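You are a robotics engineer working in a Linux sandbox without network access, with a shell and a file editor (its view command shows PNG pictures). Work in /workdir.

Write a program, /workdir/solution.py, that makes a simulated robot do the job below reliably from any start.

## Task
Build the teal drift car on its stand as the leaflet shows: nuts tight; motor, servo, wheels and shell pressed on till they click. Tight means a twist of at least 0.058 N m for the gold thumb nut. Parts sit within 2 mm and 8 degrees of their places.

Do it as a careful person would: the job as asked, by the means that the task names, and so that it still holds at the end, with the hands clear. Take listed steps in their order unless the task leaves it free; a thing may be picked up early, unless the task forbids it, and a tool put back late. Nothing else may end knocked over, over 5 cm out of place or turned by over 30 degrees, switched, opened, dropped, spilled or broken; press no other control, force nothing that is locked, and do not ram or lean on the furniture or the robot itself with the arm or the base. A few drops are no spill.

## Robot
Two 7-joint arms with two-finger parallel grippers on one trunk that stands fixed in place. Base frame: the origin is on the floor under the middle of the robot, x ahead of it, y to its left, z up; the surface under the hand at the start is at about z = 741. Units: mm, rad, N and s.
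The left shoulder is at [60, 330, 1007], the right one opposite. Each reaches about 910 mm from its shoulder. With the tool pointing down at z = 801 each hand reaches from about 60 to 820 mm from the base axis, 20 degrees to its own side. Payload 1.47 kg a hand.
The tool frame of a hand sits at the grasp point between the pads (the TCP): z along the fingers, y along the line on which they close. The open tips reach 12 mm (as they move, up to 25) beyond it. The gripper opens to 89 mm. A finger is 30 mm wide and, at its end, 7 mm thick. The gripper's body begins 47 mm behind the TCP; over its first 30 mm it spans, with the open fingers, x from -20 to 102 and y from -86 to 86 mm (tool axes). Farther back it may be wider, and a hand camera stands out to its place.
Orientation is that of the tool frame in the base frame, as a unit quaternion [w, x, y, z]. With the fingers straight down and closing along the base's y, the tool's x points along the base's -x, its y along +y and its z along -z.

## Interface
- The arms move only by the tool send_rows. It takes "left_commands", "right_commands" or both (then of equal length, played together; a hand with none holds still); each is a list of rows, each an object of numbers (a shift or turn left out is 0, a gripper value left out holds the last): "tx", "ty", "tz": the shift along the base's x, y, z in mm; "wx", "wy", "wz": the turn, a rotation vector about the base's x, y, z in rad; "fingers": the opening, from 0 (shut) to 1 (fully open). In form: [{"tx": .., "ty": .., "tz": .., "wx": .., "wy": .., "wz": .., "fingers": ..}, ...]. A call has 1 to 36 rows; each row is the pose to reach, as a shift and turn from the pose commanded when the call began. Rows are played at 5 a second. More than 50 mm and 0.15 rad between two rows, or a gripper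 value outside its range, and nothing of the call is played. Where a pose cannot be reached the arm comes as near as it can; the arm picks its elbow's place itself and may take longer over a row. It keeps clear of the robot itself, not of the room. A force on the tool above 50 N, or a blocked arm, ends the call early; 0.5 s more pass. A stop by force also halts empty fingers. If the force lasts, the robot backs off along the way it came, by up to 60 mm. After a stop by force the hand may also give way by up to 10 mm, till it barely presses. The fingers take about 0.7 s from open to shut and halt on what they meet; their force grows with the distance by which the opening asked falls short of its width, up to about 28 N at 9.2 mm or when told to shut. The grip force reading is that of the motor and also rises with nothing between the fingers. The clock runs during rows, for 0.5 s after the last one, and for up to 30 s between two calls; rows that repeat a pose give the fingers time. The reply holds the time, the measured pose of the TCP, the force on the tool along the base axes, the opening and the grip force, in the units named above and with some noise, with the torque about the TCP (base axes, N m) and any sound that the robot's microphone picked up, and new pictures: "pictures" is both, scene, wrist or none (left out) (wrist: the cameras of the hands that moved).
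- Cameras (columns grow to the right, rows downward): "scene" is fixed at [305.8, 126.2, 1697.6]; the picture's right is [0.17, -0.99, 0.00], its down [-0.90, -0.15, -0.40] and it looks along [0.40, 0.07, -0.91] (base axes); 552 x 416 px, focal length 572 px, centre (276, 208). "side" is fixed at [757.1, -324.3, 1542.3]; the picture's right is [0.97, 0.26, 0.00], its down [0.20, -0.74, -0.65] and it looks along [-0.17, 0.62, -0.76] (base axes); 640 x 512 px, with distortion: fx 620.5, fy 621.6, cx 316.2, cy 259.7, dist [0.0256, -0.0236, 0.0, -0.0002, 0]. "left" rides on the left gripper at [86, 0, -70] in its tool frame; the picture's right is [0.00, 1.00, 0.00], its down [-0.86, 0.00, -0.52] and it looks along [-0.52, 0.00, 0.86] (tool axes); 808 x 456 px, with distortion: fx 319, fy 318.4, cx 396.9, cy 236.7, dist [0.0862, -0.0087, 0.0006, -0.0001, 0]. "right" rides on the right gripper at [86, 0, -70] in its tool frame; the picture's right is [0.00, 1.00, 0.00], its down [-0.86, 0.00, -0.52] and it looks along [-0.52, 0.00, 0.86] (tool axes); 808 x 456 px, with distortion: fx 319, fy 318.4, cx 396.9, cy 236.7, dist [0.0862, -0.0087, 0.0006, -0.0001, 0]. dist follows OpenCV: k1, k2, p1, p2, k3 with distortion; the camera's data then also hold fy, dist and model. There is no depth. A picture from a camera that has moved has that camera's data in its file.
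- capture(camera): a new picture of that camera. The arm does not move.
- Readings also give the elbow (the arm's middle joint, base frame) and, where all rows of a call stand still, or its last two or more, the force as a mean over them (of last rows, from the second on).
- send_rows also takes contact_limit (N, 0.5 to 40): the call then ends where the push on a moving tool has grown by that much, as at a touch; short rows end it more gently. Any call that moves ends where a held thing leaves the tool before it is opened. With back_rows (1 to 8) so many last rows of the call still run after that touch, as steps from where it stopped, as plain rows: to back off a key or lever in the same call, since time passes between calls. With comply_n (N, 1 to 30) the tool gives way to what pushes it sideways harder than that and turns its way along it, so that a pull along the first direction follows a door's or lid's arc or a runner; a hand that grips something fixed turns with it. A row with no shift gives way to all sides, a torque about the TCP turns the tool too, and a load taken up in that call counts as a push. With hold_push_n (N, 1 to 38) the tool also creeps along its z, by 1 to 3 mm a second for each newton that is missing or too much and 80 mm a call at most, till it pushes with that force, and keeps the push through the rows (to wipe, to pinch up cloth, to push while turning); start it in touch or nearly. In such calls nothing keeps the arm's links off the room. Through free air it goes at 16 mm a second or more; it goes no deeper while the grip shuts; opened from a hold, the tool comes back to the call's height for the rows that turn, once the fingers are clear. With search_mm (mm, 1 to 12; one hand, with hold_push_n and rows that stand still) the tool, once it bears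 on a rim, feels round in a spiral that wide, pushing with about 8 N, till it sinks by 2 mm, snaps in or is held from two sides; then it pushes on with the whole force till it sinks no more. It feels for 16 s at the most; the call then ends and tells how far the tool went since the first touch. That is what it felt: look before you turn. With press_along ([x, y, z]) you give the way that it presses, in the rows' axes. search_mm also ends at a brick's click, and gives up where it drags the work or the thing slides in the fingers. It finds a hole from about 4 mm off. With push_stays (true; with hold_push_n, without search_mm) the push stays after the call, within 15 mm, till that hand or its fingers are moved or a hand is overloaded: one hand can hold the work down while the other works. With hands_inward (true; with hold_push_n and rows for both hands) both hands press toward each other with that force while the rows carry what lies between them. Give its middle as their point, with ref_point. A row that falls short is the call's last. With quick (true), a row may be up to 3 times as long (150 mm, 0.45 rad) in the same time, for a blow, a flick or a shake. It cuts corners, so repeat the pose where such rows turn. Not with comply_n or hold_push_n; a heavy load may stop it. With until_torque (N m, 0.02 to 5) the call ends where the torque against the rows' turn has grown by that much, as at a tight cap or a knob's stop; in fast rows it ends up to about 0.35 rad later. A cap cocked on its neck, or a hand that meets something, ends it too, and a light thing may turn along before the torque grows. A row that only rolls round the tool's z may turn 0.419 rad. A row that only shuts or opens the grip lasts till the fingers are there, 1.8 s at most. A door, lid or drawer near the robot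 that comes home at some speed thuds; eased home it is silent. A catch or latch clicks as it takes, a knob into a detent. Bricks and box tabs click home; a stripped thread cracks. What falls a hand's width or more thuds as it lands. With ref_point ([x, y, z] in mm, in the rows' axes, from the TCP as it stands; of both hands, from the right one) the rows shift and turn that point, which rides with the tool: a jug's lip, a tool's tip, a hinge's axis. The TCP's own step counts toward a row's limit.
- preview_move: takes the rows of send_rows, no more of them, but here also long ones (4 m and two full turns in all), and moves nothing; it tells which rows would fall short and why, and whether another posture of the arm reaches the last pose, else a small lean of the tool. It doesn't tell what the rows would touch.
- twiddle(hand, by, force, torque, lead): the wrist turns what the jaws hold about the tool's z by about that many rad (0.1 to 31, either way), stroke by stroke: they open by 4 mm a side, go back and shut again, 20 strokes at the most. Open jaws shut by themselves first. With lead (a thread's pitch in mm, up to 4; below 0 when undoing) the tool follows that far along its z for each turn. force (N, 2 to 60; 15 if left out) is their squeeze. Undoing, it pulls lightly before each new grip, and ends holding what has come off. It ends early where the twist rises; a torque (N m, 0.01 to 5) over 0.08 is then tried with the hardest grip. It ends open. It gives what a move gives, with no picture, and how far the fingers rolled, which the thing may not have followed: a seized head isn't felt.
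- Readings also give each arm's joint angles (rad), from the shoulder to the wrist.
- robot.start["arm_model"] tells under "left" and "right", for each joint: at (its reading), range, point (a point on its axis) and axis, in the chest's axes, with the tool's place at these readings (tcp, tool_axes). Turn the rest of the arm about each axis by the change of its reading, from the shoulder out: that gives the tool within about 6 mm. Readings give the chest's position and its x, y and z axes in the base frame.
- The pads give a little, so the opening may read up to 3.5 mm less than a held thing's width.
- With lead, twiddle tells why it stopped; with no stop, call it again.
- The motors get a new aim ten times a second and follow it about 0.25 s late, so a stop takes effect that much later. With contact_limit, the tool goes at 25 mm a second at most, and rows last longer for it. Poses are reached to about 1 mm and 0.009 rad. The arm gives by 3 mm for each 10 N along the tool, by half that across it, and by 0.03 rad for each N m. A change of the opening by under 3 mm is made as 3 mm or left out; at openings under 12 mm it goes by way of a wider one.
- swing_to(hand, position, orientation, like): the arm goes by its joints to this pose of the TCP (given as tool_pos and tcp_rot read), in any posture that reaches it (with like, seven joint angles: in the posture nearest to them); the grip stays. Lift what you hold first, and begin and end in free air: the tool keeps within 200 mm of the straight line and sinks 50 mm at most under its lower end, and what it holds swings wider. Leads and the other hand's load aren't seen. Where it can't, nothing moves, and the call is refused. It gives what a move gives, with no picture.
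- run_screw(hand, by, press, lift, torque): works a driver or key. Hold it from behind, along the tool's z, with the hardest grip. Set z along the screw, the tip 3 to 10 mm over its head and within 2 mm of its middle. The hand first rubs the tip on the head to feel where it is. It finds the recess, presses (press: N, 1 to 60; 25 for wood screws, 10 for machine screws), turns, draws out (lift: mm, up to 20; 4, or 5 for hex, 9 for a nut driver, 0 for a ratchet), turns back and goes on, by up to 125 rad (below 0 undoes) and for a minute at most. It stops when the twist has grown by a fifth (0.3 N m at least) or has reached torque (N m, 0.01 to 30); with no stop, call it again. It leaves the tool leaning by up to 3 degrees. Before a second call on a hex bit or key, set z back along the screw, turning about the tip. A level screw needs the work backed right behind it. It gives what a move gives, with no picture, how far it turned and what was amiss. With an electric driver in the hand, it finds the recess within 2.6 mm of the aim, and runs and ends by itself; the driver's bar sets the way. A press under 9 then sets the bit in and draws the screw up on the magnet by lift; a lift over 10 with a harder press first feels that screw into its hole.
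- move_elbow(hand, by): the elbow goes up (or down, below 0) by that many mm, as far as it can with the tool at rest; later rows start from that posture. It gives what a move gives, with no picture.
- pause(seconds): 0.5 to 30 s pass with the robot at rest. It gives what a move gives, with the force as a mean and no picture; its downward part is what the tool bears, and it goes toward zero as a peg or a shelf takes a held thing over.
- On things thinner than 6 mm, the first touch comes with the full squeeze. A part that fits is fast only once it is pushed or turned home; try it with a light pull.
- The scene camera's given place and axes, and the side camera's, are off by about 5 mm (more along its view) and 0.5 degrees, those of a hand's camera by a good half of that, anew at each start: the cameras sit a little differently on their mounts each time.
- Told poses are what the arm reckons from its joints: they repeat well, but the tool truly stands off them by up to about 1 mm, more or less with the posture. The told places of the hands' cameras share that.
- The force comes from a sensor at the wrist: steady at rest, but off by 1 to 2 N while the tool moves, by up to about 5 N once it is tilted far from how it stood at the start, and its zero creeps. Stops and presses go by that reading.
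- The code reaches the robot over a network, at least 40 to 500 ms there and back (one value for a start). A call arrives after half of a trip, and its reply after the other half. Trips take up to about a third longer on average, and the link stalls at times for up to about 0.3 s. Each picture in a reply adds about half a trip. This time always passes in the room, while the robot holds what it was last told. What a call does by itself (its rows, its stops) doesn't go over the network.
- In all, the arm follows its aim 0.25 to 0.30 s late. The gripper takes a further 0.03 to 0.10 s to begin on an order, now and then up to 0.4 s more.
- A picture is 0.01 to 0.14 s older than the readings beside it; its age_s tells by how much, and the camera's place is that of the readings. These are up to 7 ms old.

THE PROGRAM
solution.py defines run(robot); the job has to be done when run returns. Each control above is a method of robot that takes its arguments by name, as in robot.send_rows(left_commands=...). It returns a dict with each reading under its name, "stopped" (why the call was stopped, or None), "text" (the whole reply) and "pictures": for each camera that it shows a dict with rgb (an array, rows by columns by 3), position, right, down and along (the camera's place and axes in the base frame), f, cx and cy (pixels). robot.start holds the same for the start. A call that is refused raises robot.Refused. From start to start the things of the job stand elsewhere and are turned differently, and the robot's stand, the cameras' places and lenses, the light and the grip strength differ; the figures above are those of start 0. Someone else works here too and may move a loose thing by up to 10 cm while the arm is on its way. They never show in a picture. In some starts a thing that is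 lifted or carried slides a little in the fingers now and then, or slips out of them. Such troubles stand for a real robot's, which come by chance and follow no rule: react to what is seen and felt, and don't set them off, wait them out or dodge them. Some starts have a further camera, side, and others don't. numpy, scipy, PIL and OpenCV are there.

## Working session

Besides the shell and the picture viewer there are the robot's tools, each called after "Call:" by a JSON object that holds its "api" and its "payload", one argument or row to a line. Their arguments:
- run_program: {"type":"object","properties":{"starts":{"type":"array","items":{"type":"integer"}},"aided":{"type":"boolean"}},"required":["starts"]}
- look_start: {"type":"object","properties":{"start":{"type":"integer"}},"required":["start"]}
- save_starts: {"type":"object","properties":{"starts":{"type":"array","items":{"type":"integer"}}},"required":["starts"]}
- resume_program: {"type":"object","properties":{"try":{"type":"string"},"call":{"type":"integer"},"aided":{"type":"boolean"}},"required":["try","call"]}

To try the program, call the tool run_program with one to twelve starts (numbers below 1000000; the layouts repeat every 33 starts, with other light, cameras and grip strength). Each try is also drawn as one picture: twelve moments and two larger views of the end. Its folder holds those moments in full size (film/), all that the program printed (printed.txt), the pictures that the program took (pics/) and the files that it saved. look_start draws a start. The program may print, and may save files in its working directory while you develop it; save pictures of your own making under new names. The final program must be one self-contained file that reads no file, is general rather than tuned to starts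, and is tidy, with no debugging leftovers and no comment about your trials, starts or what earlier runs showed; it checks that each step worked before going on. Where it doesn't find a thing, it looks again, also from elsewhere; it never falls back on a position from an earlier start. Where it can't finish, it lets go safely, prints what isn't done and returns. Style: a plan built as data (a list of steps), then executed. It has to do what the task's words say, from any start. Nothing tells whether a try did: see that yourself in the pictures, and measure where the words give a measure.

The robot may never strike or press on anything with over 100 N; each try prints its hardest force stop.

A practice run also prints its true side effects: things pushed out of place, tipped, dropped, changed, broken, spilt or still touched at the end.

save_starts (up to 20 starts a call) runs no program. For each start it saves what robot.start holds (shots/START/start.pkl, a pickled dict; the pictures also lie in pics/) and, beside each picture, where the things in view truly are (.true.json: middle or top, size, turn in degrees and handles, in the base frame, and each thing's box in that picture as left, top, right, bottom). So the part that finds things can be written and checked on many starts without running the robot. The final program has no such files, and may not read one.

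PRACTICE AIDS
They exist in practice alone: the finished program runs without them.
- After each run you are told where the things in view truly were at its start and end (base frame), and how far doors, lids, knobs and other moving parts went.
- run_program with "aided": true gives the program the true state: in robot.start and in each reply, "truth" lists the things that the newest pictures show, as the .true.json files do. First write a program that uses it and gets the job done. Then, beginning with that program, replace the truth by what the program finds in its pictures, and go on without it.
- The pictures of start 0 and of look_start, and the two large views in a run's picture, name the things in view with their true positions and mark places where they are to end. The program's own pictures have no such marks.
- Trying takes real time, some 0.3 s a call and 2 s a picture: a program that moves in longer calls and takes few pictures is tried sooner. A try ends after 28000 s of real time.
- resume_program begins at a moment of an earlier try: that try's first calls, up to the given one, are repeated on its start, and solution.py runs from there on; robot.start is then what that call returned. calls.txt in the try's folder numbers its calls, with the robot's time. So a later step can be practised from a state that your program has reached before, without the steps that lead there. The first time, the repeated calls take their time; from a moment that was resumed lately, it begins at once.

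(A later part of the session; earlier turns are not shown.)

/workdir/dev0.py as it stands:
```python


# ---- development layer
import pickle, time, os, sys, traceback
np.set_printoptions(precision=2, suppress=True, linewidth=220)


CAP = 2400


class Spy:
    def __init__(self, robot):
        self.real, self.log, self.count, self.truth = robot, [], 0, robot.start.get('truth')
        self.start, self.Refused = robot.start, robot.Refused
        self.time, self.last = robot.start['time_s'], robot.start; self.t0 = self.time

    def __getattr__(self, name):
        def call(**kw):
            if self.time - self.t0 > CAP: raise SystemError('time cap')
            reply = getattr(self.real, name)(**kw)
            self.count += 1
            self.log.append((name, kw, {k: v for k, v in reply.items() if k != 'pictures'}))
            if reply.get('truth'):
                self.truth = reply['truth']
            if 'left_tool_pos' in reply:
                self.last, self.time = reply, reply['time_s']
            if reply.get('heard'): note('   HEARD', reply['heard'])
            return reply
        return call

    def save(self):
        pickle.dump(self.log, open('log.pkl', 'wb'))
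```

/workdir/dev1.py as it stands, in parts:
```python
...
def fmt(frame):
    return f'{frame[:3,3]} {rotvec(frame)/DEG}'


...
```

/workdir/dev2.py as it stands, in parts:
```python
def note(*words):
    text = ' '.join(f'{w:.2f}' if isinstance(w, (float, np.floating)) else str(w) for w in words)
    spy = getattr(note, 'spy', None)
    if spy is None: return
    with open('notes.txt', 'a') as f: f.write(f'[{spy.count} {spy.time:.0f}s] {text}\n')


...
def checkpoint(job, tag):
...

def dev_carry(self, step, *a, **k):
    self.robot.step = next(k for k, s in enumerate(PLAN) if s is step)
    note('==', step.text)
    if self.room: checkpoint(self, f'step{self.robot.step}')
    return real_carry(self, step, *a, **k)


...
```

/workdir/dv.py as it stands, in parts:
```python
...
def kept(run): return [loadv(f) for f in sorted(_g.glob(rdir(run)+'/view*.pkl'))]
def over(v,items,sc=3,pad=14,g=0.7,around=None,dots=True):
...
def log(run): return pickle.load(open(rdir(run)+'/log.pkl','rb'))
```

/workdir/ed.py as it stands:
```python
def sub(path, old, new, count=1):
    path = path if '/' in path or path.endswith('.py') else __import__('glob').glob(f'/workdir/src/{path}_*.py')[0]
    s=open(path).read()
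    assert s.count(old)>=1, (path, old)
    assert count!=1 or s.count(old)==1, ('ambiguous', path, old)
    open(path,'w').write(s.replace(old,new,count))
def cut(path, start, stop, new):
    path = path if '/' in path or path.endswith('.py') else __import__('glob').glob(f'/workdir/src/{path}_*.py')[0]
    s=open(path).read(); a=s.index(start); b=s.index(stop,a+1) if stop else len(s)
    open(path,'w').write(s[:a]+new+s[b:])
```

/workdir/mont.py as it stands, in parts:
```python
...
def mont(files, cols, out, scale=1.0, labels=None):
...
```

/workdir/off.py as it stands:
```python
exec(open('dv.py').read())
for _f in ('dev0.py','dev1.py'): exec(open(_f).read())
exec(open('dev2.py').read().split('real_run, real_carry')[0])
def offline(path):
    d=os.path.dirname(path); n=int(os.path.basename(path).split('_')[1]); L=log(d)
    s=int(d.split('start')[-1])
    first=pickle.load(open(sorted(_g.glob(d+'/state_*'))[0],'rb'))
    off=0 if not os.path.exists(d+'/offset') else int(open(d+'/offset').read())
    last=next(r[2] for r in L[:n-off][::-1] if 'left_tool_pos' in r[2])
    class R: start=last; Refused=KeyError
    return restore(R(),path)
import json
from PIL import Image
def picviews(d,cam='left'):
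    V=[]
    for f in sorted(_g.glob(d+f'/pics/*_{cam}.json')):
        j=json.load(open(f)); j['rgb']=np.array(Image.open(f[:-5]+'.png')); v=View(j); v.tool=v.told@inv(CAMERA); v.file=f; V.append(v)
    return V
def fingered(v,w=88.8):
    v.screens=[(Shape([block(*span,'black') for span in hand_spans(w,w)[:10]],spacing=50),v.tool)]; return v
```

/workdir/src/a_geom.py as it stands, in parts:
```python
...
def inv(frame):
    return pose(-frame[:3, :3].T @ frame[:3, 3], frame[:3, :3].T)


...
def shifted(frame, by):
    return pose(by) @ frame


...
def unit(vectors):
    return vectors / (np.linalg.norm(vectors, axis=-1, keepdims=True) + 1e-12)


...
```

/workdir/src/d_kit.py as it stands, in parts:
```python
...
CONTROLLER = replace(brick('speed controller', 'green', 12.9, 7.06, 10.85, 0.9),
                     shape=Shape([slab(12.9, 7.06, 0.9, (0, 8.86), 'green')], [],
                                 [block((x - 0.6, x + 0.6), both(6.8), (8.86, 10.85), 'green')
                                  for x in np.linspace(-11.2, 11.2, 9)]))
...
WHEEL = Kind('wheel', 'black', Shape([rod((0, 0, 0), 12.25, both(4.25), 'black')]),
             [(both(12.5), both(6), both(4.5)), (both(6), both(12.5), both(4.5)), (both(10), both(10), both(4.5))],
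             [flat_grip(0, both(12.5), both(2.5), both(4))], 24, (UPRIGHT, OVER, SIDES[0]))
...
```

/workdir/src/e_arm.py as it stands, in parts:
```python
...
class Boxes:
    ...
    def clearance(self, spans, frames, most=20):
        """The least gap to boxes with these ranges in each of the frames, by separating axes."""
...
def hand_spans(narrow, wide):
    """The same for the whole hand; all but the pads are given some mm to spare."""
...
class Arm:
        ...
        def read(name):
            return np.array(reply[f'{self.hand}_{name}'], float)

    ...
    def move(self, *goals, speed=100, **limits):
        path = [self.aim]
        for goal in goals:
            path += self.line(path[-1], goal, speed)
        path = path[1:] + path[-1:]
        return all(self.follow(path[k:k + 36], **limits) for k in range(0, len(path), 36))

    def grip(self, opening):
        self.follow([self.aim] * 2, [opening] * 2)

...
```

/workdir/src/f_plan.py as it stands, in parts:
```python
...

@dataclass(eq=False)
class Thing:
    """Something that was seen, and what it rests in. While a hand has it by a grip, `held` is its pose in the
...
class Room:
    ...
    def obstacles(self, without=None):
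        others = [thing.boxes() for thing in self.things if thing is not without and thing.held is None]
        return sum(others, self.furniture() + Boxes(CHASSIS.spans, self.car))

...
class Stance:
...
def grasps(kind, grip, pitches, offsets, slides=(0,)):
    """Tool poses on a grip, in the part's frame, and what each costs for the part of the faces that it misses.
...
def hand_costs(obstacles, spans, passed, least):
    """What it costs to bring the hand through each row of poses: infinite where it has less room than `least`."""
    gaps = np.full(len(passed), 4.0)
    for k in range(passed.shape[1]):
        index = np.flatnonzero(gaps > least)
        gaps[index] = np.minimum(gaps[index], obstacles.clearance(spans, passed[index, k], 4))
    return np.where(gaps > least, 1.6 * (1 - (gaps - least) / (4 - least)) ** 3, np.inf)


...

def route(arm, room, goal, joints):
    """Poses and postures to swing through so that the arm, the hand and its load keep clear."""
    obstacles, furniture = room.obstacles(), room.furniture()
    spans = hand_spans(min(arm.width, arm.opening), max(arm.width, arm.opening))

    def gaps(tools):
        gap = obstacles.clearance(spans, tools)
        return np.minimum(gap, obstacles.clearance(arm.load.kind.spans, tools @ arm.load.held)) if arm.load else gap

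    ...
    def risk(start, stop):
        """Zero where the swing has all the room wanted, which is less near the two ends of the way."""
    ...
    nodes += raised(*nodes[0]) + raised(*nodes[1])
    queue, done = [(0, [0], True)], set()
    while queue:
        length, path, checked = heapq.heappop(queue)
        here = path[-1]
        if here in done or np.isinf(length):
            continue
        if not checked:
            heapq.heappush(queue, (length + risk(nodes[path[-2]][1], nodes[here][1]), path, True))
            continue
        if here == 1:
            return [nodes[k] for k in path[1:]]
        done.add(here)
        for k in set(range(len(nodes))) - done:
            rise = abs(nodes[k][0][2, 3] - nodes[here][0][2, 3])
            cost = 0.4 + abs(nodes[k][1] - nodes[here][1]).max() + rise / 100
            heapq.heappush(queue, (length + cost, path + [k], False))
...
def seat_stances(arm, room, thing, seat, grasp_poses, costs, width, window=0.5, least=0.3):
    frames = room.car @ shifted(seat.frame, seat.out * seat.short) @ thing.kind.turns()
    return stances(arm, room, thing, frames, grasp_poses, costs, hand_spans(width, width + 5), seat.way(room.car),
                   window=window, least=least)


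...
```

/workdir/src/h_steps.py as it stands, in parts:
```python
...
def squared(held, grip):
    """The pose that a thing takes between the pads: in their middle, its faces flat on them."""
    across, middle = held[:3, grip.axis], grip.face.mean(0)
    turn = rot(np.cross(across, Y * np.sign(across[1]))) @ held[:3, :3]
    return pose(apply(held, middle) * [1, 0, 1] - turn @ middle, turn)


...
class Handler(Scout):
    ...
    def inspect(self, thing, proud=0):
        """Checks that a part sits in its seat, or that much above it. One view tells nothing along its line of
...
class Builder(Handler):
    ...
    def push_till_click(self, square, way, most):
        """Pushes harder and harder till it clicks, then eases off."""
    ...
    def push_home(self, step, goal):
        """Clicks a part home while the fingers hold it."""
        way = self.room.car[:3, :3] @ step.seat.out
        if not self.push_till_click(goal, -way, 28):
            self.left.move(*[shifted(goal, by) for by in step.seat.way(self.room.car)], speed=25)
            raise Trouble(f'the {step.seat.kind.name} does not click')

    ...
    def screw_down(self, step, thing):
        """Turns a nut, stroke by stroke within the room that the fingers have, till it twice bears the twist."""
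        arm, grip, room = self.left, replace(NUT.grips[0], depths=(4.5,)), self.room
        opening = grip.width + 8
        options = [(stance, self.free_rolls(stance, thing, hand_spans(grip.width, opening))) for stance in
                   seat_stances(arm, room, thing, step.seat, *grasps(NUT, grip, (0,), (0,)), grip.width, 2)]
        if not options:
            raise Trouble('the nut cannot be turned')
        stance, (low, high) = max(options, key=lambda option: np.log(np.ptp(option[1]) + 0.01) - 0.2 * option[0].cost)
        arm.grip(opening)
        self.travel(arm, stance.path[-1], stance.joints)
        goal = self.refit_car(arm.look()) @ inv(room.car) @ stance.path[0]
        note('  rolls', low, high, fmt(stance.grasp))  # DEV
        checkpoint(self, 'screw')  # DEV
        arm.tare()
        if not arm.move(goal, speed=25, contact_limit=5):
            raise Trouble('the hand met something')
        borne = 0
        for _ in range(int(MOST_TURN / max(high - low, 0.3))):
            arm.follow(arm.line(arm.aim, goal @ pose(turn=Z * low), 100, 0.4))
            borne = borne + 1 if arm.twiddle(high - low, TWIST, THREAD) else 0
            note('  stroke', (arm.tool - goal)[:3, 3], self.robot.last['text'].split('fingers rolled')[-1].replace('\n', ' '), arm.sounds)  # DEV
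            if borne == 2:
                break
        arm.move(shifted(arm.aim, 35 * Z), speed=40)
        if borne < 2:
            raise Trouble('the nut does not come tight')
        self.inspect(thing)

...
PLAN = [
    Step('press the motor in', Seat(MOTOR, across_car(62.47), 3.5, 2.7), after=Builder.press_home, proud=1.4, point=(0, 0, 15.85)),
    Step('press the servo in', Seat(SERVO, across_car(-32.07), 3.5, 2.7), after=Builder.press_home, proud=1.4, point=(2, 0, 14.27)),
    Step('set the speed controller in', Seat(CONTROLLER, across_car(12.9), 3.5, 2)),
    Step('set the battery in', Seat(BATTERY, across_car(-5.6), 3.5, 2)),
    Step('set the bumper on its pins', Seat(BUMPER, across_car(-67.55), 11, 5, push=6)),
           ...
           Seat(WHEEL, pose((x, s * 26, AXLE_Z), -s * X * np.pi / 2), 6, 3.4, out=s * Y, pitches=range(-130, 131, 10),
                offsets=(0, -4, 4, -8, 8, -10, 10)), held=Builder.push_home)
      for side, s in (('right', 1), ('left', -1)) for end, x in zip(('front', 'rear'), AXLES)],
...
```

View /workdir/runs/022_start3/film.png

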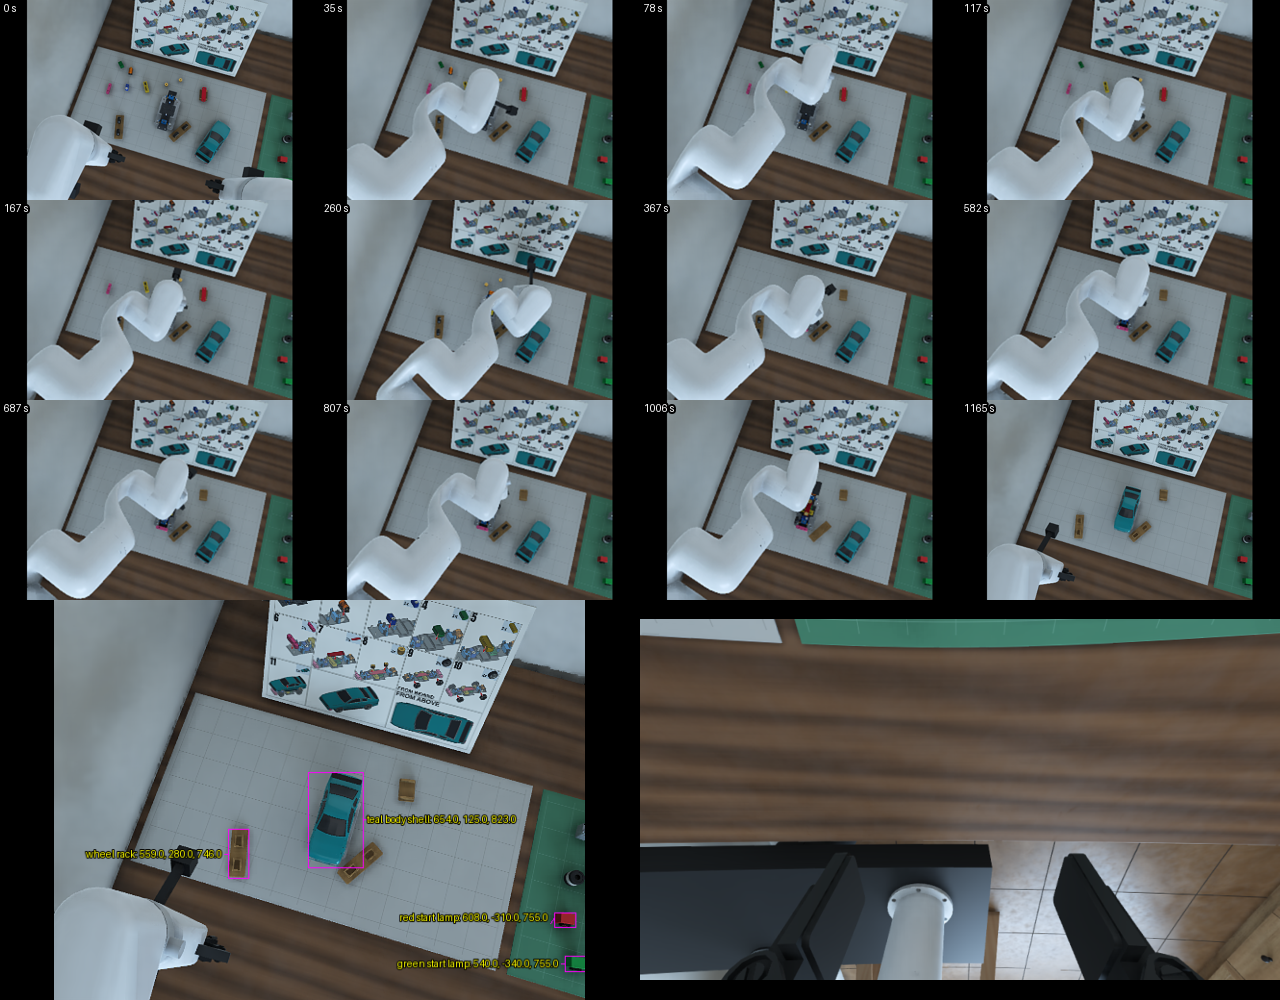

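```bash
cd /workdir && cat > /tmp/t4.py <<'E'
exec(open('off.py').read())
def show(s,a,b,run=22):
    L=log(f'runs/{run:03d}_start{s}')
    for k in range(a-1,b):
        n,kw,r=L[k]
        if 'left_tool_pos' not in r: 
            t=[(x['name'][:14],x['centre'],x['yaw']) for x in r.get('truth',[]) if any(w in x['name'] for w in ('chassis','bumper','motor'))]; print(k+1,n,t); continue
        c=kw.get('left_commands',[{}])[-1]
        print(k+1,n,np.array([c.get(x,0) for x in ('tx','ty','tz')]),np.array([c.get(x,0) for x in ('wx','wy','wz')])*100,r['left_tool_pos'],r['left_wrist_force'],r['left_ft_torque'],r['left_gripper_width'],r.get('heard') or '')
if __name__=='__main__':
  show(0,409,421); print(); show(6,401,413); print(); show(7,433,444)
E
python /tmp/t4.py; for s in 3 4 10 11 24; do echo $s $(sed -n '/== press the front right wheel/,$p' runs/022_start$s/notes.txt | grep -E "push.*snap" | cut -d']' -f2-4); done
```

```text
409 capture [('pink foam bump', [588.0, 174.0, 804.0], 91.0), ('orange kit mot', [718.0, 174.0, 807.0], -89.0), ('kit chassis', [656.0, 175.0, 810.0], -89.0)]
410 send_rows [-0.04 -0.21 -0.12] [0.11 0.08 0.13] [609.0, 218.8, 827.4] [0.0, -0.3, -0.2] [0.05, 0.01, 0.0] 24.9 
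411 send_rows [ 0.  -9.5 -0. ] [0. 0. 0.] [609.6, 211.4, 827.7] [-0.2, 0.7, 0.2] [0.08, 0.01, 0.0] 24.9 
412 send_rows [-0.32 -3.26  0.46] [ 0.06 -0.1  -0.29] [609.4, 211.2, 827.8] [0.1, 3.7, 0.4] [0.12, 0.04, 0.0] 24.9 
413 send_rows [-0.13 -3.25  0.69] [-0.24 -0.24 -0.58] [609.4, 211.0, 828.0] [-0.5, 7.1, 0.0] [0.2, 0.04, 0.0] 24.9 
414 send_rows [-0.56 -3.75  0.28] [-0.15 -0.06 -0.36] [609.4, 210.5, 828.6] [-0.7, 11.6, 0.6] [0.27, 0.03, 0.01] 24.9 
415 send_rows [-0.43 -3.41  0.63] [-0.74 -0.3  -0.21] [609.2, 210.4, 828.7] [-0.9, 14.9, 0.6] [0.36, 0.05, -0.02] 24.9 
416 send_rows [-0.59 -3.98  0.61] [-0.17  0.11 -0.09] [608.8, 209.2, 829.0] [-0.4, 17.5, 0.0] [0.48, 0.05, 0.0] 24.9 snap
417 send_rows [ 1.41 14.28 -1.05] [0.31 0.35 1.82] [609.1, 209.9, 829.2] [1.9, 2.3, -0.8] [0.21, 0.04, 0.0] 24.9 
418 send_rows [0. 0. 0.] [0. 0. 0.] [609.4, 209.5, 830.1] [0.3, 2.1, 0.1] [0.16, 0.02, -0.06] 30.0 
419 send_rows [ 0.  0. 35.] [0. 0. 0.] [608.8, 207.6, 864.7] [0.0, -0.2, 0.1] [0.03, 0.0, 0.0] 30.0 
420 capture [('pink foam bump', [588.0, 173.0, 807.0], 92.0), ('orange kit mot', [718.0, 175.0, 808.0], -88.0), ('kit chassis', [655.0, 174.0, 812.0], -88.0)]
421 send_rows [0. 0. 0.] [0. 0. 0.] [608.8, 207.6, 864.5] [0.1, -0.5, 0.0] [0.07, 0.02, 0.0] 88.7 

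401 capture [('pink foam bump', [588.0, 124.0, 804.0], 91.0), ('orange kit mot', [718.0, 124.0, 807.0], -89.0), ('kit chassis', [655.0, 125.0, 810.0], -89.0)]
402 send_rows [-0.39  0.13 -1.04] [-0.74  0.04 -0.13] [609.3, 168.1, 827.7] [0.0, 0.2, 0.1] [-0.02, 0.03, -0.01] 24.8 
403 send_rows [-0.03 -9.5   0.02] [0. 0. 0.] [609.1, 160.7, 827.7] [0.1, 1.1, -0.1] [-0.01, 0.05, -0.01] 24.8 
404 send_rows [-0.51 -3.3   0.22] [-0.37 -0.04 -0.44] [609.0, 160.5, 827.7] [0.4, 4.3, 0.3] [0.04, 0.04, -0.01] 24.8 
405 send_rows [-0.25 -3.13  0.59] [-0.58 -0.1  -0.51] [609.1, 160.3, 827.8] [-0.7, 7.7, 0.0] [0.1, 0.03, 0.0] 24.8 
406 send_rows [-0.9  -3.73  0.13] [-0.58 -0.19 -0.4 ] [608.9, 160.2, 827.9] [0.0, 11.7, 0.2] [0.21, 0.02, 0.01] 24.8 
407 send_rows [-0.53 -3.66  0.46] [-0.2   0.13 -0.48] [608.8, 160.1, 827.9] [0.3, 14.9, 0.6] [0.25, 0.02, -0.01] 24.8 
408 send_rows [-0.4  -4.3   0.91] [-0.25 -0.34 -0.45] [608.7, 157.9, 828.6] [-0.5, 18.6, 0.2] [0.35, 0.02, -0.02] 24.8 snap
409 send_rows [ 2.11 14.82 -1.6 ] [0.5  0.16 1.8 ] [608.8, 158.5, 828.1] [0.9, 2.7, -0.1] [0.06, 0.06, -0.02] 24.8 
410 send_rows [0. 0. 0.] [0. 0. 0.] [608.6, 158.5, 828.2] [-0.1, 3.0, 0.7] [0.05, 0.03, -0.05] 30.0 
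411 send_rows [ 0.  0. 35.] [0. 0. 0.] [608.4, 157.8, 863.2] [0.1, 0.1, 0.0] [-0.01, 0.04, -0.01] 30.0 
412 capture [('pink foam bump', [587.0, 123.0, 807.0], 91.0), ('orange kit mot', [718.0, 125.0, 808.0], -88.0), ('kit chassis', [655.0, 125.0, 812.0], -88.0)]
413 send_rows [0. 0. 0.] [0. 0. 0.] [608.4, 157.7, 863.0] [0.0, 0.1, 0.0] [-0.02, 0.04, -0.01] 88.4 

433 capture [('pink foam bump', [588.0, 126.0, 804.0], -90.0), ('orange kit mot', [718.0, 122.0, 807.0], -90.0), ('kit chassis', [655.0, 125.0, 810.0], -91.0)]
434 send_rows [-0.2   0.44 -0.96] [ 0.19 -0.09 -0.01] [614.4, 80.5, 828.1] [0.0, 0.8, -0.3] [-0.11, 0.04, 0.02] 24.8 
435 send_rows [ 0.01  9.5  -0.03] [0. 0. 0.] [614.0, 88.4, 828.0] [0.1, -2.0, -1.0] [-0.18, 0.0, 0.02] 24.8 
436 send_rows [ 0.84  4.15 -1.01] [0.75 0.01 0.56] [614.1, 88.7, 828.1] [0.1, -6.7, -0.4] [-0.23, 0.03, 0.03] 24.8 
437 send_rows [ 0.85  3.55 -0.51] [0.86 0.14 0.29] [614.2, 88.8, 828.1] [-0.9, -9.7, 0.7] [-0.29, 0.07, 0.05] 24.8 
438 send_rows [ 0.85  4.04 -0.04] [0.76 0.03 0.15] [614.4, 89.1, 828.3] [-1.4, -14.1, 0.6] [-0.39, 0.07, 0.11] 24.8 
439 send_rows [ 0.52  3.64 -0.21] [0.35 0.08 0.15] [614.0, 90.8, 828.7] [-0.6, -17.0, -0.4] [-0.48, 0.08, 0.11] 24.8 snap
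440 send_rows [ -3.57 -13.98   1.51] [-1.11 -0.12 -1.64] [614.1, 90.1, 828.3] [0.3, -1.9, 0.5] [-0.14, 0.05, 0.1] 24.8 
441 send_rows [0. 0. 0.] [0. 0. 0.] [614.5, 90.0, 827.9] [1.7, -3.5, -0.7] [-0.14, 0.05, 0.08] 29.9 
442 send_rows [ 0.  0. 35.] [0. 0. 0.] [613.6, 91.8, 862.3] [0.0, 1.0, -0.4] [-0.14, 0.03, 0.03] 30.2 
443 capture [('pink foam bump', [588.0, 128.0, 807.0], -92.0), ('orange kit mot', [717.0, 121.0, 809.0], -92.0), ('kit chassis', [655.0, 126.0, 812.0], -92.0)]
444 send_rows [0. 0. 0.] [0. 0. 0.] [613.6, 91.7, 862.2] [0.0, 0.8, -0.4] [-0.1, 0.03, 0.02] 88.9 
3 push 20 [-0.44 -0.62 1.04] [-0.8 19.5 1.4] ['snap' push 16 [ 1.01 -1.13 1.06] [-0.2 14.7 0.7] ['snap' push 20 [-0.16 0.49 0.59] [ -2.3 -18.5 1.3] ['snap' push 16 [0.59 0.91 0.7 ] [ -2.3 -14. 0.8] ['snap' push 12 [0.27 0.18 0.13] [ 1.8 -0.2 8. ] ['snap'
4 push 20 [-0.42 -1.14 1.25] [-1.1 18.7 0.7] ['snap' push 16 [ 0.75 -2.02 1.73] [ 1.5 14.4 0.3] ['snap' push 20 [0.24 0.68 0.72] [ -2.7 -17.4 1.2] ['snap' push 16 [0.79 1.97 0.77] [ -2. -14.5 1.1] ['snap' push 16 [0.09 0.83 0.18] [ 1.1 -0.4 13.8] ['snap'
10 push 16 [-0.02 -0.35 1.4 ] [ 0.3 14.8 0.2] ['snap' push 20 [ 1.07 -2.11 2.33] [-0.8 18.7 0.6] ['snap' push 16 [0.08 0.54 0.9 ] [ -1.3 -15.5 1.6] ['snap' push 20 [1.11 1.62 0.4 ] [ 0. -18.6 0.2] ['snap' push 16 [ 0.17 -0.81 -0.77] [-0.7 0.2 14.5] ['snap'
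11 push 16 [-0.17 -0.45 0.81] [ 1.2 14.1 0.2] ['snap' push 20 [ 0.91 -3.7 1.27] [ 1.2 16.5 -0.3] ['snap' push 16 [-0.03 0.38 1.27] [ -1.7 -14.1 1.4] ['snap' push 16 [0.59 1.72 0.68] [ 0.6 -14.5 0. ] ['snap' push 12 [ 0.33 -0.19 0.07] [-0.8 -0.4 11.2] ['snap'
24 push 20 [-0.01 -0.86 1.13] [-1.5 18.9 0.4] ['snap' push 16 [ 0.41 -1.63 1.29] [ 1.1 14.3 0.4] ['snap' push 20 [-0.07 0.37 1.44] [ -1.4 -17.5 1. ] ['snap' push 20 [0.77 2. 1.89] [ -0.9 -18.1 0.5] ['snap' push 12 [-0.27 0.03 0.07] [-0.5 0.3 10.3] ['snap'
```

```bash
cd /workdir && cat > /tmp/t5.py <<'E'
exec(open('off.py').read())
V=[v for v in kept('runs/022_start7') if v.tag=='inspect'][-2:]+[v for v in kept('runs/022_start0') if v.tag=='inspect'][-2:]
ims=[]
for v in V:
    c=np.array([655,125 if 'start7' in v.file else 175,797.]); P=c+np.array([[x,y,z] for x in(-85,85) for y in (-45,45) for z in (-50,20)])
    ims.append(over(v,[(WHEEL.shape,v.at)],2,around=P,dots=False,pad=0))
mont(ims,2,'v/m.png')
E
python /tmp/t5.py
```

```text
(no output)
```

View /workdir/v/m.png

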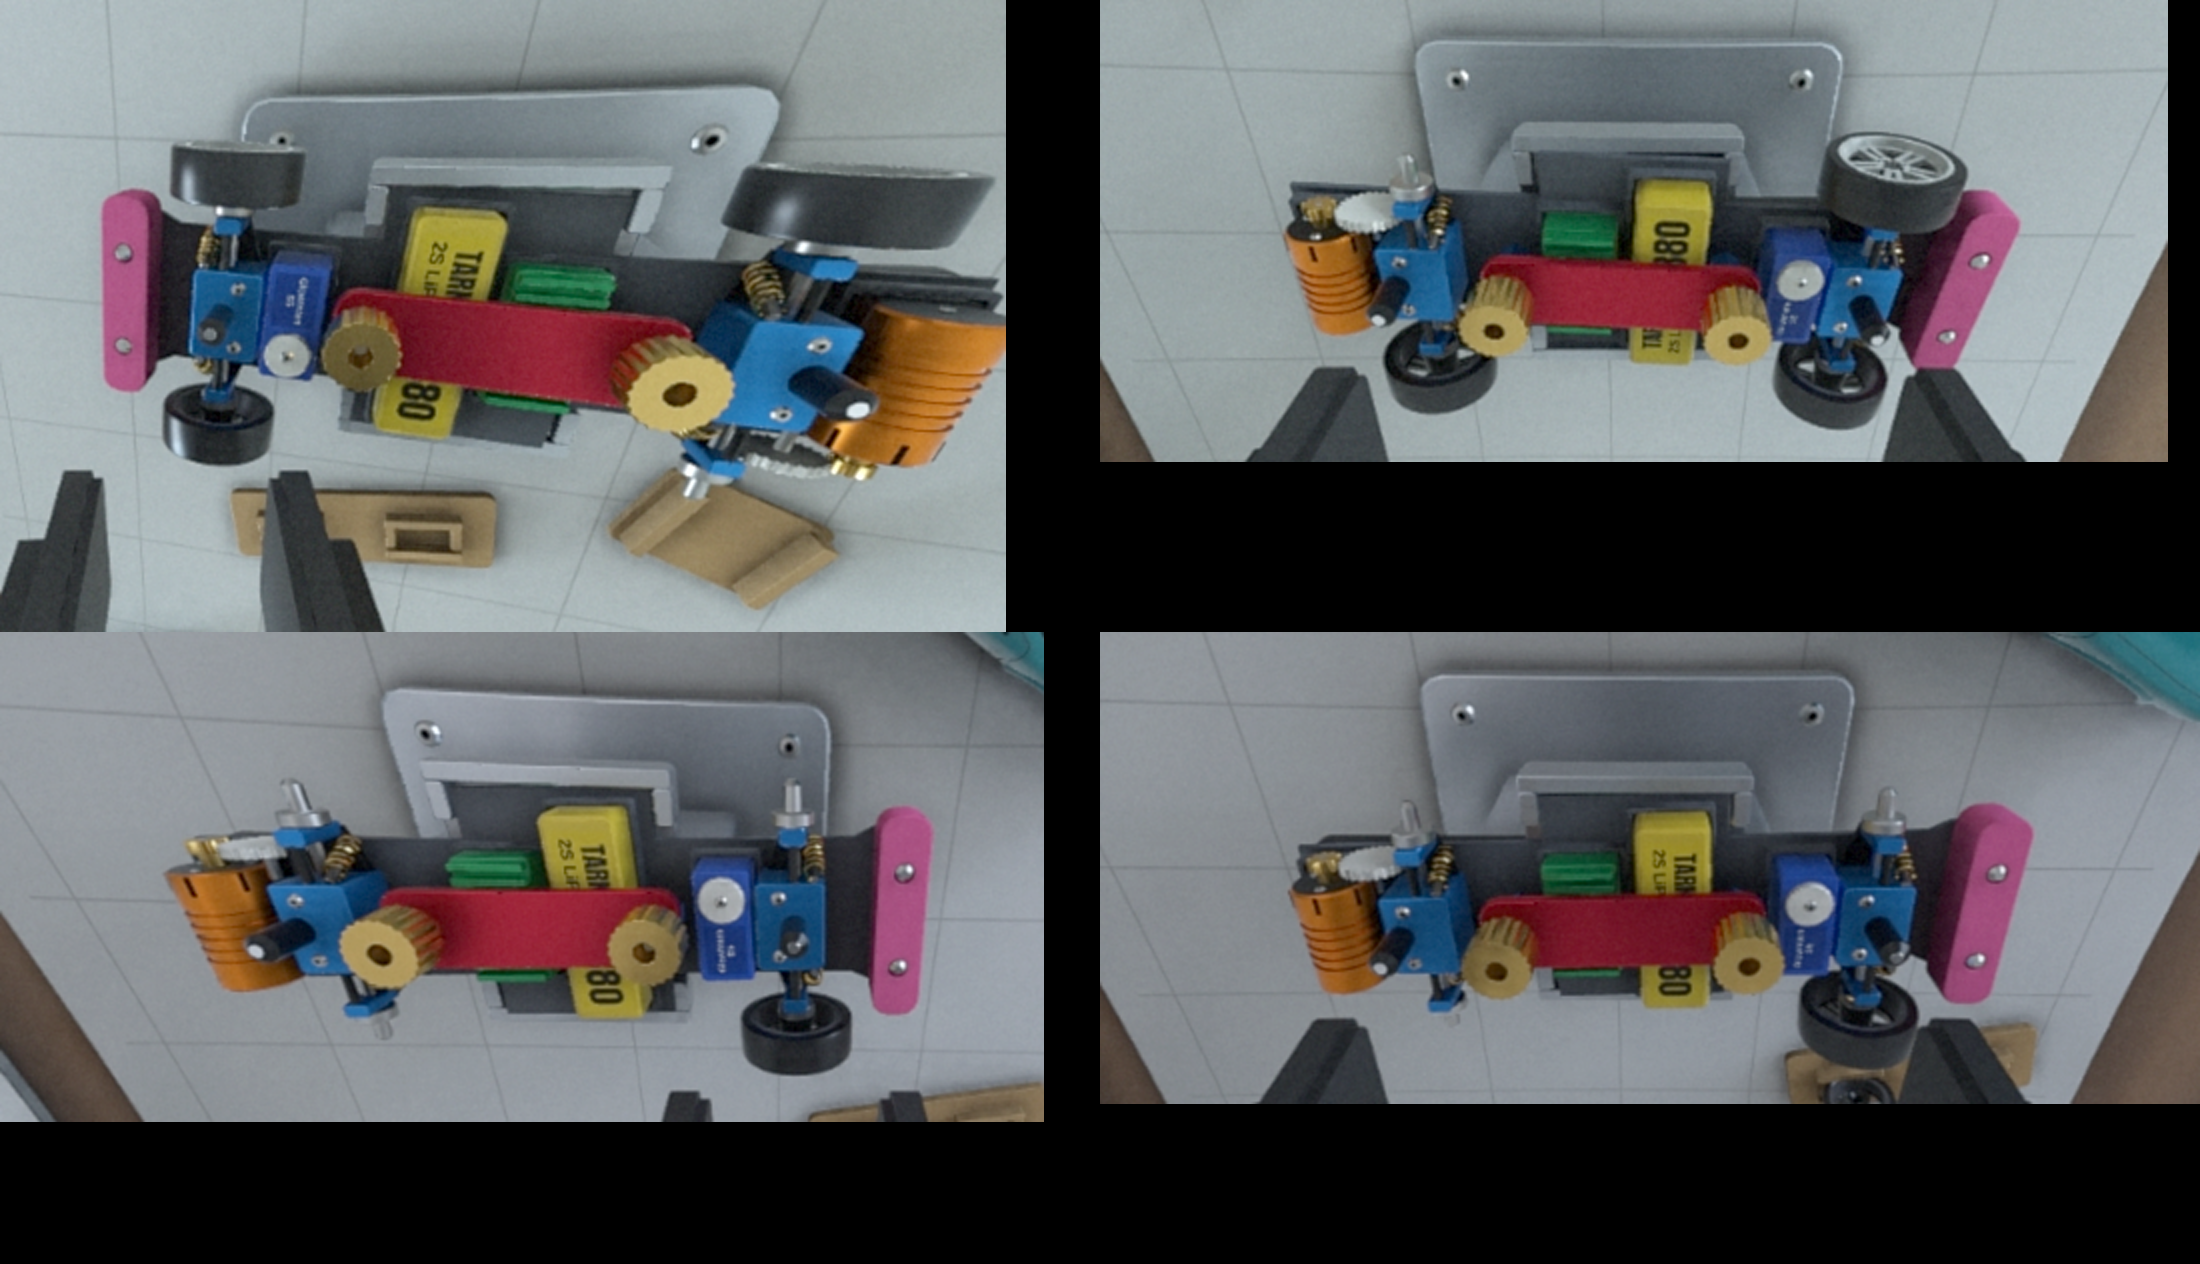

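```bash
cd /workdir && sed -n '/== tighten the front/,/== press the front right/p' runs/022_start7/notes.txt | grep -vE "shows|hover|near|options" | cut -c1-200 | awk '/stroke/{n++; a[n]=$0; next} {if(n){print a[1]; print "  ..." n; print a[n-2]; print a[n-1]; print a[n]; n=0}; print}'; grep -h -B6 -A3 "no clear way" runs/022_start10/notes.txt | cut -c1-200; cat > /tmp/t6.py <<'E'
exec(open('off.py').read())
f=sorted(_g.glob('runs/022_start0/state_*step8.pkl'))[0]
job,k=offline(f); room=job.room; seat=PLAN[k].seat; th=next(t for t in room.things if t.kind is WHEEL); grip=WHEEL.grips[0]
for offs in (seat.offsets,(0,-4,4,-8,8,-10,10,-12,12,-13,13)):
  O=seat_stances(job.left,room,th,seat,*grasps(WHEEL,grip,seat.pitches,offs),grip.width,2.5)
  seen=set()
  for s in O:
    T=inv(room.car)@s.path[0]; key=tuple(np.round(T[:3,3],0))
    if key in seen: continue
    seen.add(key)
    if len(seen)<9: print(round(s.cost,2),T[:3,3],T[:3,2],room.obstacles(th).clearance(hand_spans(25,30),s.path[:1]))
  print()
E
python /tmp/t6.py
```

```text
[186 261s] == tighten the front nut
[186 261s]  take nut left at [459.77  45.35 746.49] cost 1.3 axis 0 off -0 depth 2.0 tilt 0 open +12
[193 272s]   down [ 0.42  0.16 -0.11 -0.42  0.12  0.25] [-0.1  0.1  0.3] None
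[200 279s]   held [-0.05  0.31  0.09] [ 0.01 -0.02  0.01] 0.75 13.00
[200 279s]   car [ 0.02  0.19 -0.04  0.06 -0.   -1.31] 0.76
[202 281s]   held [-0.04  0.33  0.19] [-0.    0.07  0.  ] 0.68 13.00
[202 281s]   car [ 0.2  -0.03  0.2   0.08 -0.07 -1.18] 0.74
[205 286s]   felt [-0.07  0.05  4.91] [1.2 0.2 3. ] []
[210 292s]   car [-0.09  0.24  0.05  0.    0.02  0.05] 0.74
[210 292s]   inspect [ 0.37 -0.91 -0.5 ] 0.64 1.60 0.86 0.63
[213 299s]   car [-0.26  0.31 -0.02 -0.03 -0.02 -0.03] 0.72
[213 299s]   rolls -1.40 1.40 [ 0.   0.  27.6] [127.28 127.28   0.  ]
[216 311s]   stroke [ 0.6  -0.94 -0.32] : 2.793 strokes: 2 []
  ...15
[240 432s]   stroke [ 0.8   0.26 -0.52] : 2.793 strokes: 2 []
[242 459s]   stroke [ 0.7  -0.74  0.38] : 1.833 strokes: 4 stopped: the twist at the wrist rose to the torque asked for []
[244 472s]   stroke [ 0.2   0.66 -0.22] : 0.192 strokes: 2 stopped: the twist at the wrist rose to the torque asked for []
[247 475s]   car [ 0.13 -0.08  0.17 -0.   -0.09  1.35] 0.79
[247 475s]   inspect [-0.46  0.27  0.04] 0.48 0.20 0.79 0.53
[247 475s] == tighten the rear nut
[247 475s]  take nut left at [710.39 364.16 748.08] cost 1.7 axis 0 off -0 depth 3.0 tilt 0 open +12
[254 487s]   down [-0.14 -0.08 -0.06  0.35 -0.15 -0.24] [-0.3 -0.4 -0.3] None
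[261 496s]   held [-0.05  0.3  -0.44] [ 0.04  0.26 -0.  ] 0.76 13.00
[261 496s]   car [-0.03 -0.16  0.17  0.   -0.03  1.49] 0.70
[263 498s]   held [-0.05  0.28 -0.51] [0.04 0.15 0.  ] 0.74 13.00
[263 498s]   car [ 0.1  -0.08  0.39  0.02 -0.05  1.41] 0.69
[266 503s]   felt [-0.54  0.39  4.23] [-0.3  0.6  2.6] []
[271 509s]   car [-0.11  0.02  0.34 -0.05 -0.06  0.83] 0.68
[271 509s]   inspect [-0.45  0.25  0.24] 0.57 1.10 1.00 0.62
[274 512s]   car [-0.21  0.61  0.08 -0.01  0.04  0.53] 0.68
[274 512s]   rolls -0.50 0.50 [ 0.   0.  27.6] [127.28 127.28   0.  ]
[277 522s]   stroke [-0.29  0.03 -0.08] : 0.995 strokes: 1 []
  ...40
[351 806s]   stroke [ 0.01 -0.27  0.12] : 0.995 strokes: 1 []
[353 820s]   stroke [-0.19 -0.37 -0.58] : 0.297 strokes: 2 stopped: the twist at the wrist rose to the torque asked for []
[355 835s]   stroke [-0.09 -0.57  0.42] : 0.785 strokes: 2 stopped: the twist at the wrist rose to the torque asked for []
[358 839s]   car [ 0.09 -0.24  0.23  0.01  0.    1.28] 0.67
[358 839s]   inspect [-0.29 -0.04  0.57] 0.54 0.60 1.00 0.56
[358 839s] == press the front right wheel on
[128 225s]   shows 0.80
[128 225s]   options [np.float64(0.81)]
[128 225s]   hover [-0.06  0.08 -0.23 -0.01  0.01 -0.22]
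[130 228s]   near [ 0.04 -0.34  0.    0.   -0.    0.14] 0.92
[130 228s]   shows 0.83
[131 230s]   down [-0.4   0.17  0.16 -0.01  0.02 -0.27] [-0.2  0.  -0.5] None
[133 234s] TROUBLE no clear way for the arm
[141 246s]   held [-0.07  0.61  0.04] [ 0.06  0.22 -0.07] 0.82 26.10
[143 252s]   laid [-0.08  0.01  0.35  0.26 -0.   -0.08] [-0.1  0.   0.8] stop
[145 256s]  take speed controller left at [520.08  59.55 747.16] cost 2.2 axis 0 off -0 depth 0.0 tilt 0 open +12
1.92 [-41.22  39.43  27.34] [-0.25 -0.17 -0.95] [0.97]
2.06 [-41.89  42.46  24.81] [-0.24 -0.34 -0.91] [1.16]
2.06 [-40.3   36.    30.77] [-0.26 -0.   -0.97] [1.24]
2.14 [-40.84  39.69  28.77] [-0.25 -0.17 -0.95] [1.24]
2.26 [-40.04  36.    31.74] [-0.26 -0.   -0.97] [1.88]
2.34 [-40.58  39.87  29.72] [-0.25 -0.17 -0.95] [1.99]
2.35 [-41.07  37.07  27.9 ] [-0.22 -0.5  -0.84] [1.24]
2.36 [-40.76  37.67  29.07] [-0.24 -0.34 -0.91] [1.72]

1.21 [-46.03  38.    28.52] [-0. -0. -1.] [2.05]
1.27 [-46.03  38.    30.02] [ 0. -0. -1.] [2.05]
1.43 [-46.03  39.    28.52] [-0. -0. -1.] [3.05]
1.49 [-46.03  39.    30.02] [ 0. -0. -1.] [3.05]
1.54 [-46.03  38.    26.52] [ 0. -0. -1.] [1.38]
1.63 [-50.47  38.    25.94] [ 0.26 -0.   -0.97] [2.05]
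1.63 [-50.98  38.    27.87] [ 0.26 -0.   -0.97] [2.05]
1.66 [-46.03  34.49  30.32] [ 0.    0.17 -0.98] [1.58]
```

```bash
cd /workdir && python - <<'E'
exec(open('ed.py').read())
sub('f',"    return np.where(gaps > least, 1.6 * (1 - (gaps - least) / (4 - least)) ** 3, np.inf)","    return np.where(gaps > least, 1.6 * ((4 - gaps) / 3.5) ** 3, np.inf)")
sub('h',"offsets=(0, -4, 4, -8, 8, -10, 10))","offsets=(0, -4, 4, -8, 8, -12, 12))")
sub('h',"""        arm.move(shifted(arm.aim, 35 * Z), speed=40)
        self.inspect(thing, step.proud)""","""        arm.move(shifted(arm.aim, 20 * seat.out), shifted(arm.aim, 20 * seat.out * [1, 1, 0] + 35 * Z), speed=40)
        self.inspect(thing, step.proud)""")
sub('h','''        """Clicks a part home while the fingers hold it."""
        way = self.room.car[:3, :3] @ step.seat.out
        if not self.push_till_click(goal, -way, 28):''','''        """Clicks a part home while the fingers hold it. A push from the side also holds the car down in its cradle."""
        out = self.room.car[:3, :3] @ step.seat.out
        if not self.push_till_click(goal, -unit(out + 0.2 * Z), 28):''')
sub('dev2.py',"def dev_carry","""real_route = route


def route(arm, room, goal, joints):
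    try:
        return real_route(arm, room, goal, joints)
    except Trouble:
        checkpoint(route.job, 'route'); pickle.dump((arm.hand, goal, joints), open(f'goal_{route.job.robot.count:04d}.pkl', 'wb'))
        raise


def dev_carry""")
sub('dev2.py',"    note('==', step.text)\n","    note('==', step.text); route.job = self\n")
E
sed -n '/== set the speed/,/== set the batt/p' runs/022_start10/notes.txt | cut -c1-170 | head -24; ls runs/022_start10/state*; cat > /tmp/t7.py <<'E'
exec(open('off.py').read())
f=sorted(_g.glob('runs/022_start10/state_*step2.pkl'))[0]
job,k=offline(f); room=job.room; seat=PLAN[k].seat; arm=job.left
L=log('runs/022_start10'); v=[v for v in kept('runs/022_start10') if v.tag=='near' and v.kind==CONTROLLER.name][-2]
th=next(t for t in room.things if t.kind is CONTROLLER); th.frame=v.at
arm.note(L[131][2]); th.grip=CONTROLLER.grips[0]; th.held=squared(inv(arm.tool)@th.frame,th.grip); arm.load=th; arm.opening=15.8
arm.note(L[132][2]); print(fmt(arm.tool),arm.joints,fmt(th.frame))
o=seat_stances(arm, room, th, seat, inv(th.held)[None], np.zeros(1), th.grip.width, least=-1)[0]
print(fmt(o.path[-1]),o.joints)
import inspect
src=open('src/f_plan.py').read(); src=src[src.index('def route('):src.index("@dataclass(eq=False)\nclass Seat")]
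src=src.replace("            heapq.heappush(queue, (length + risk","            print(path,risk(nodes[path[-2]][1], nodes[here][1]), nodes[here][0][:3,3],end_gaps)\n            heapq.heappush(queue, (length + risk")
exec(src); route(arm,room,o.path[-1],o.joints)
E
python /tmp/t7.py 2>&1 | tail -32
```

```text
[101 174s] == set the speed controller in
[101 174s]  take speed controller left at [742.36 142.65 747.21] cost 5.1 axis 0 off 9 depth 0.0 tilt 0 open +12
[105 181s]   shows 0.81
[105 181s]   options [np.float64(0.81)]
[105 181s]   hover [-0.03  0.13 -0.15  0.01 -0.    0.6 ]
[107 184s]   near [ 0.06  0.17 -0.   -0.    0.    0.63] 0.91
[107 184s]   shows 0.85
[108 187s]   down [-0.28 -0.44  0.3  -0.17  0.21  0.46] [-0.2  0.1 -0.1] None
[110 190s] TROUBLE the part slipped out of the fingers
[124 213s] stock shell(584,-144,762) top d(761,-11,754) rest(761,-11,747) rack(570,271,746) wheel(591,265,758) wheel(548,276,758) rack(647,24,746) wheel(626,20,758) wheel
[124 213s]  take speed controller left at [742.2  142.51 746.98] cost 5.2 axis 0 off 9 depth 0.0 tilt 0 open +12
[128 225s]   shows 0.80
[128 225s]   options [np.float64(0.81)]
[128 225s]   hover [-0.06  0.08 -0.23 -0.01  0.01 -0.22]
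[130 228s]   near [ 0.04 -0.34  0.    0.   -0.    0.14] 0.92
[130 228s]   shows 0.83
[131 230s]   down [-0.4   0.17  0.16 -0.01  0.02 -0.27] [-0.2  0.  -0.5] None
[133 234s] TROUBLE no clear way for the arm
[141 246s]   held [-0.07  0.61  0.04] [ 0.06  0.22 -0.07] 0.82 26.10
[143 252s]   laid [-0.08  0.01  0.35  0.26 -0.   -0.08] [-0.1  0.   0.8] stop
[145 256s]  take speed controller left at [520.08  59.55 747.16] cost 2.2 axis 0 off -0 depth 0.0 tilt 0 open +12
[148 258s]   shows 0.79
[148 258s]   options [np.float64(0.83)]
[148 258s]   hover [-0.53 -0.28  0.06 -0.    0.   -0.28]
runs/022_start10/state_0033_over.pkl
runs/022_start10/state_0051_step1.pkl
runs/022_start10/state_0083_over.pkl
runs/022_start10/state_0101_step2.pkl
runs/022_start10/state_0162_over.pkl
runs/022_start10/state_0169_step3.pkl
runs/022_start10/state_0187_over.pkl
runs/022_start10/state_0194_step4.pkl
runs/022_start10/state_0228_over.pkl
runs/022_start10/state_0237_step5.pkl
runs/022_start10/state_0253_over.pkl
runs/022_start10/state_0259_step6.pkl
runs/022_start10/state_0274_over.pkl
runs/022_start10/state_0284_screw.pkl
runs/022_start10/state_0318_step7.pkl
runs/022_start10/state_0353_over.pkl
runs/022_start10/state_0363_screw.pkl
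runs/022_start10/state_0445_step8.pkl
runs/022_start10/state_0463_over.pkl
runs/022_start10/state_0474_step9.pkl
runs/022_start10/state_0493_over.pkl
runs/022_start10/state_0504_step10.pkl
runs/022_start10/state_0522_over.pkl
runs/022_start10/state_0531_step11.pkl
runs/022_start10/state_0549_over.pkl
runs/022_start10/state_0560_step12.pkl
runs/022_start10/state_0579_over.pkl
[750.31 140.94 816.65] [179.65 -11.16   0.  ] [ 0.27  1.15 -0.01  0.69  0.01  1.3   0.14] [741.95 142.56 741.33] [ -0.     0.02 -97.27]
[676.9  124.58 856.69] [179.97   0.03   0.13] [ 0.32  0.73  0.    1.32 -0.    1.09  0.32]
[0, 2] 3.2691025135700578 [750.31 140.94 841.65] [5.02 7.26]
[0, 3] inf [735.85 144.9  856.65] [5.02 7.26]
[0, 1] inf [676.9  124.58 856.69] [5.02 7.26]
[0, 7] inf [676.9  124.58 881.69] [5.02 7.26]
[0, 4] 9.029597827941362 [721.38 148.86 936.65] [5.02 7.26]
[0, 9] inf [662.67 129.32 896.69] [5.02 7.26]
[0, 8] inf [676.9  124.58 911.69] [5.02 7.26]
[0, 10] inf [648.44 134.06 976.69] [5.02 7.26]
[0, 5] inf [480.   181.5  991.74] [5.02 7.26]
[0, 6] inf [480.   181.5  991.74] [5.02 7.26]
[0, 12] inf [480.   181.5  991.74] [5.02 7.26]
[0, 11] inf [480.   181.5  991.74] [5.02 7.26]
[0, 2, 3] 9.101535085246606 [735.85 144.9  856.65] [5.02 7.26]
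[0, 2, 1] inf [676.9  124.58 856.69] [5.02 7.26]
[0, 2, 7] 8.931869550522215 [676.9  124.58 881.69] [5.02 7.26]
[0, 2, 4] 6.422631728358003 [721.38 148.86 936.65] [5.02 7.26]
[0, 2, 9] 8.609026581028877 [662.67 129.32 896.69] [5.02 7.26]
[0, 2, 8] 7.725585870129687 [676.9  124.58 911.69] [5.02 7.26]
[0, 2, 10] 6.148563542199668 [648.44 134.06 976.69] [5.02 7.26]
[0, 2, 5] 6.757556142745048 [480.   181.5  991.74] [5.02 7.26]
[0, 2, 6] 6.751273898651481 [480.   181.5  991.74] [5.02 7.26]
[0, 2, 12] 6.751273898651481 [480.   181.5  991.74] [5.02 7.26]
[0, 2, 11] 6.744604079004083 [480.   181.5  991.74] [5.02 7.26]
[0, 4, 8] 0 [676.9  124.58 911.69] [5.02 7.26]
[0, 4, 10] 0 [648.44 134.06 976.69] [5.02 7.26]
[0, 4, 3] 5.240259503788476 [735.85 144.9  856.65] [5.02 7.26]
[0, 4, 9] 0 [662.67 129.32 896.69] [5.02 7.26]
[0, 4, 7] 0 [676.9  124.58 881.69] [5.02 7.26]
[0, 4, 1] 0 [676.9  124.58 856.69] [5.02 7.26]
```

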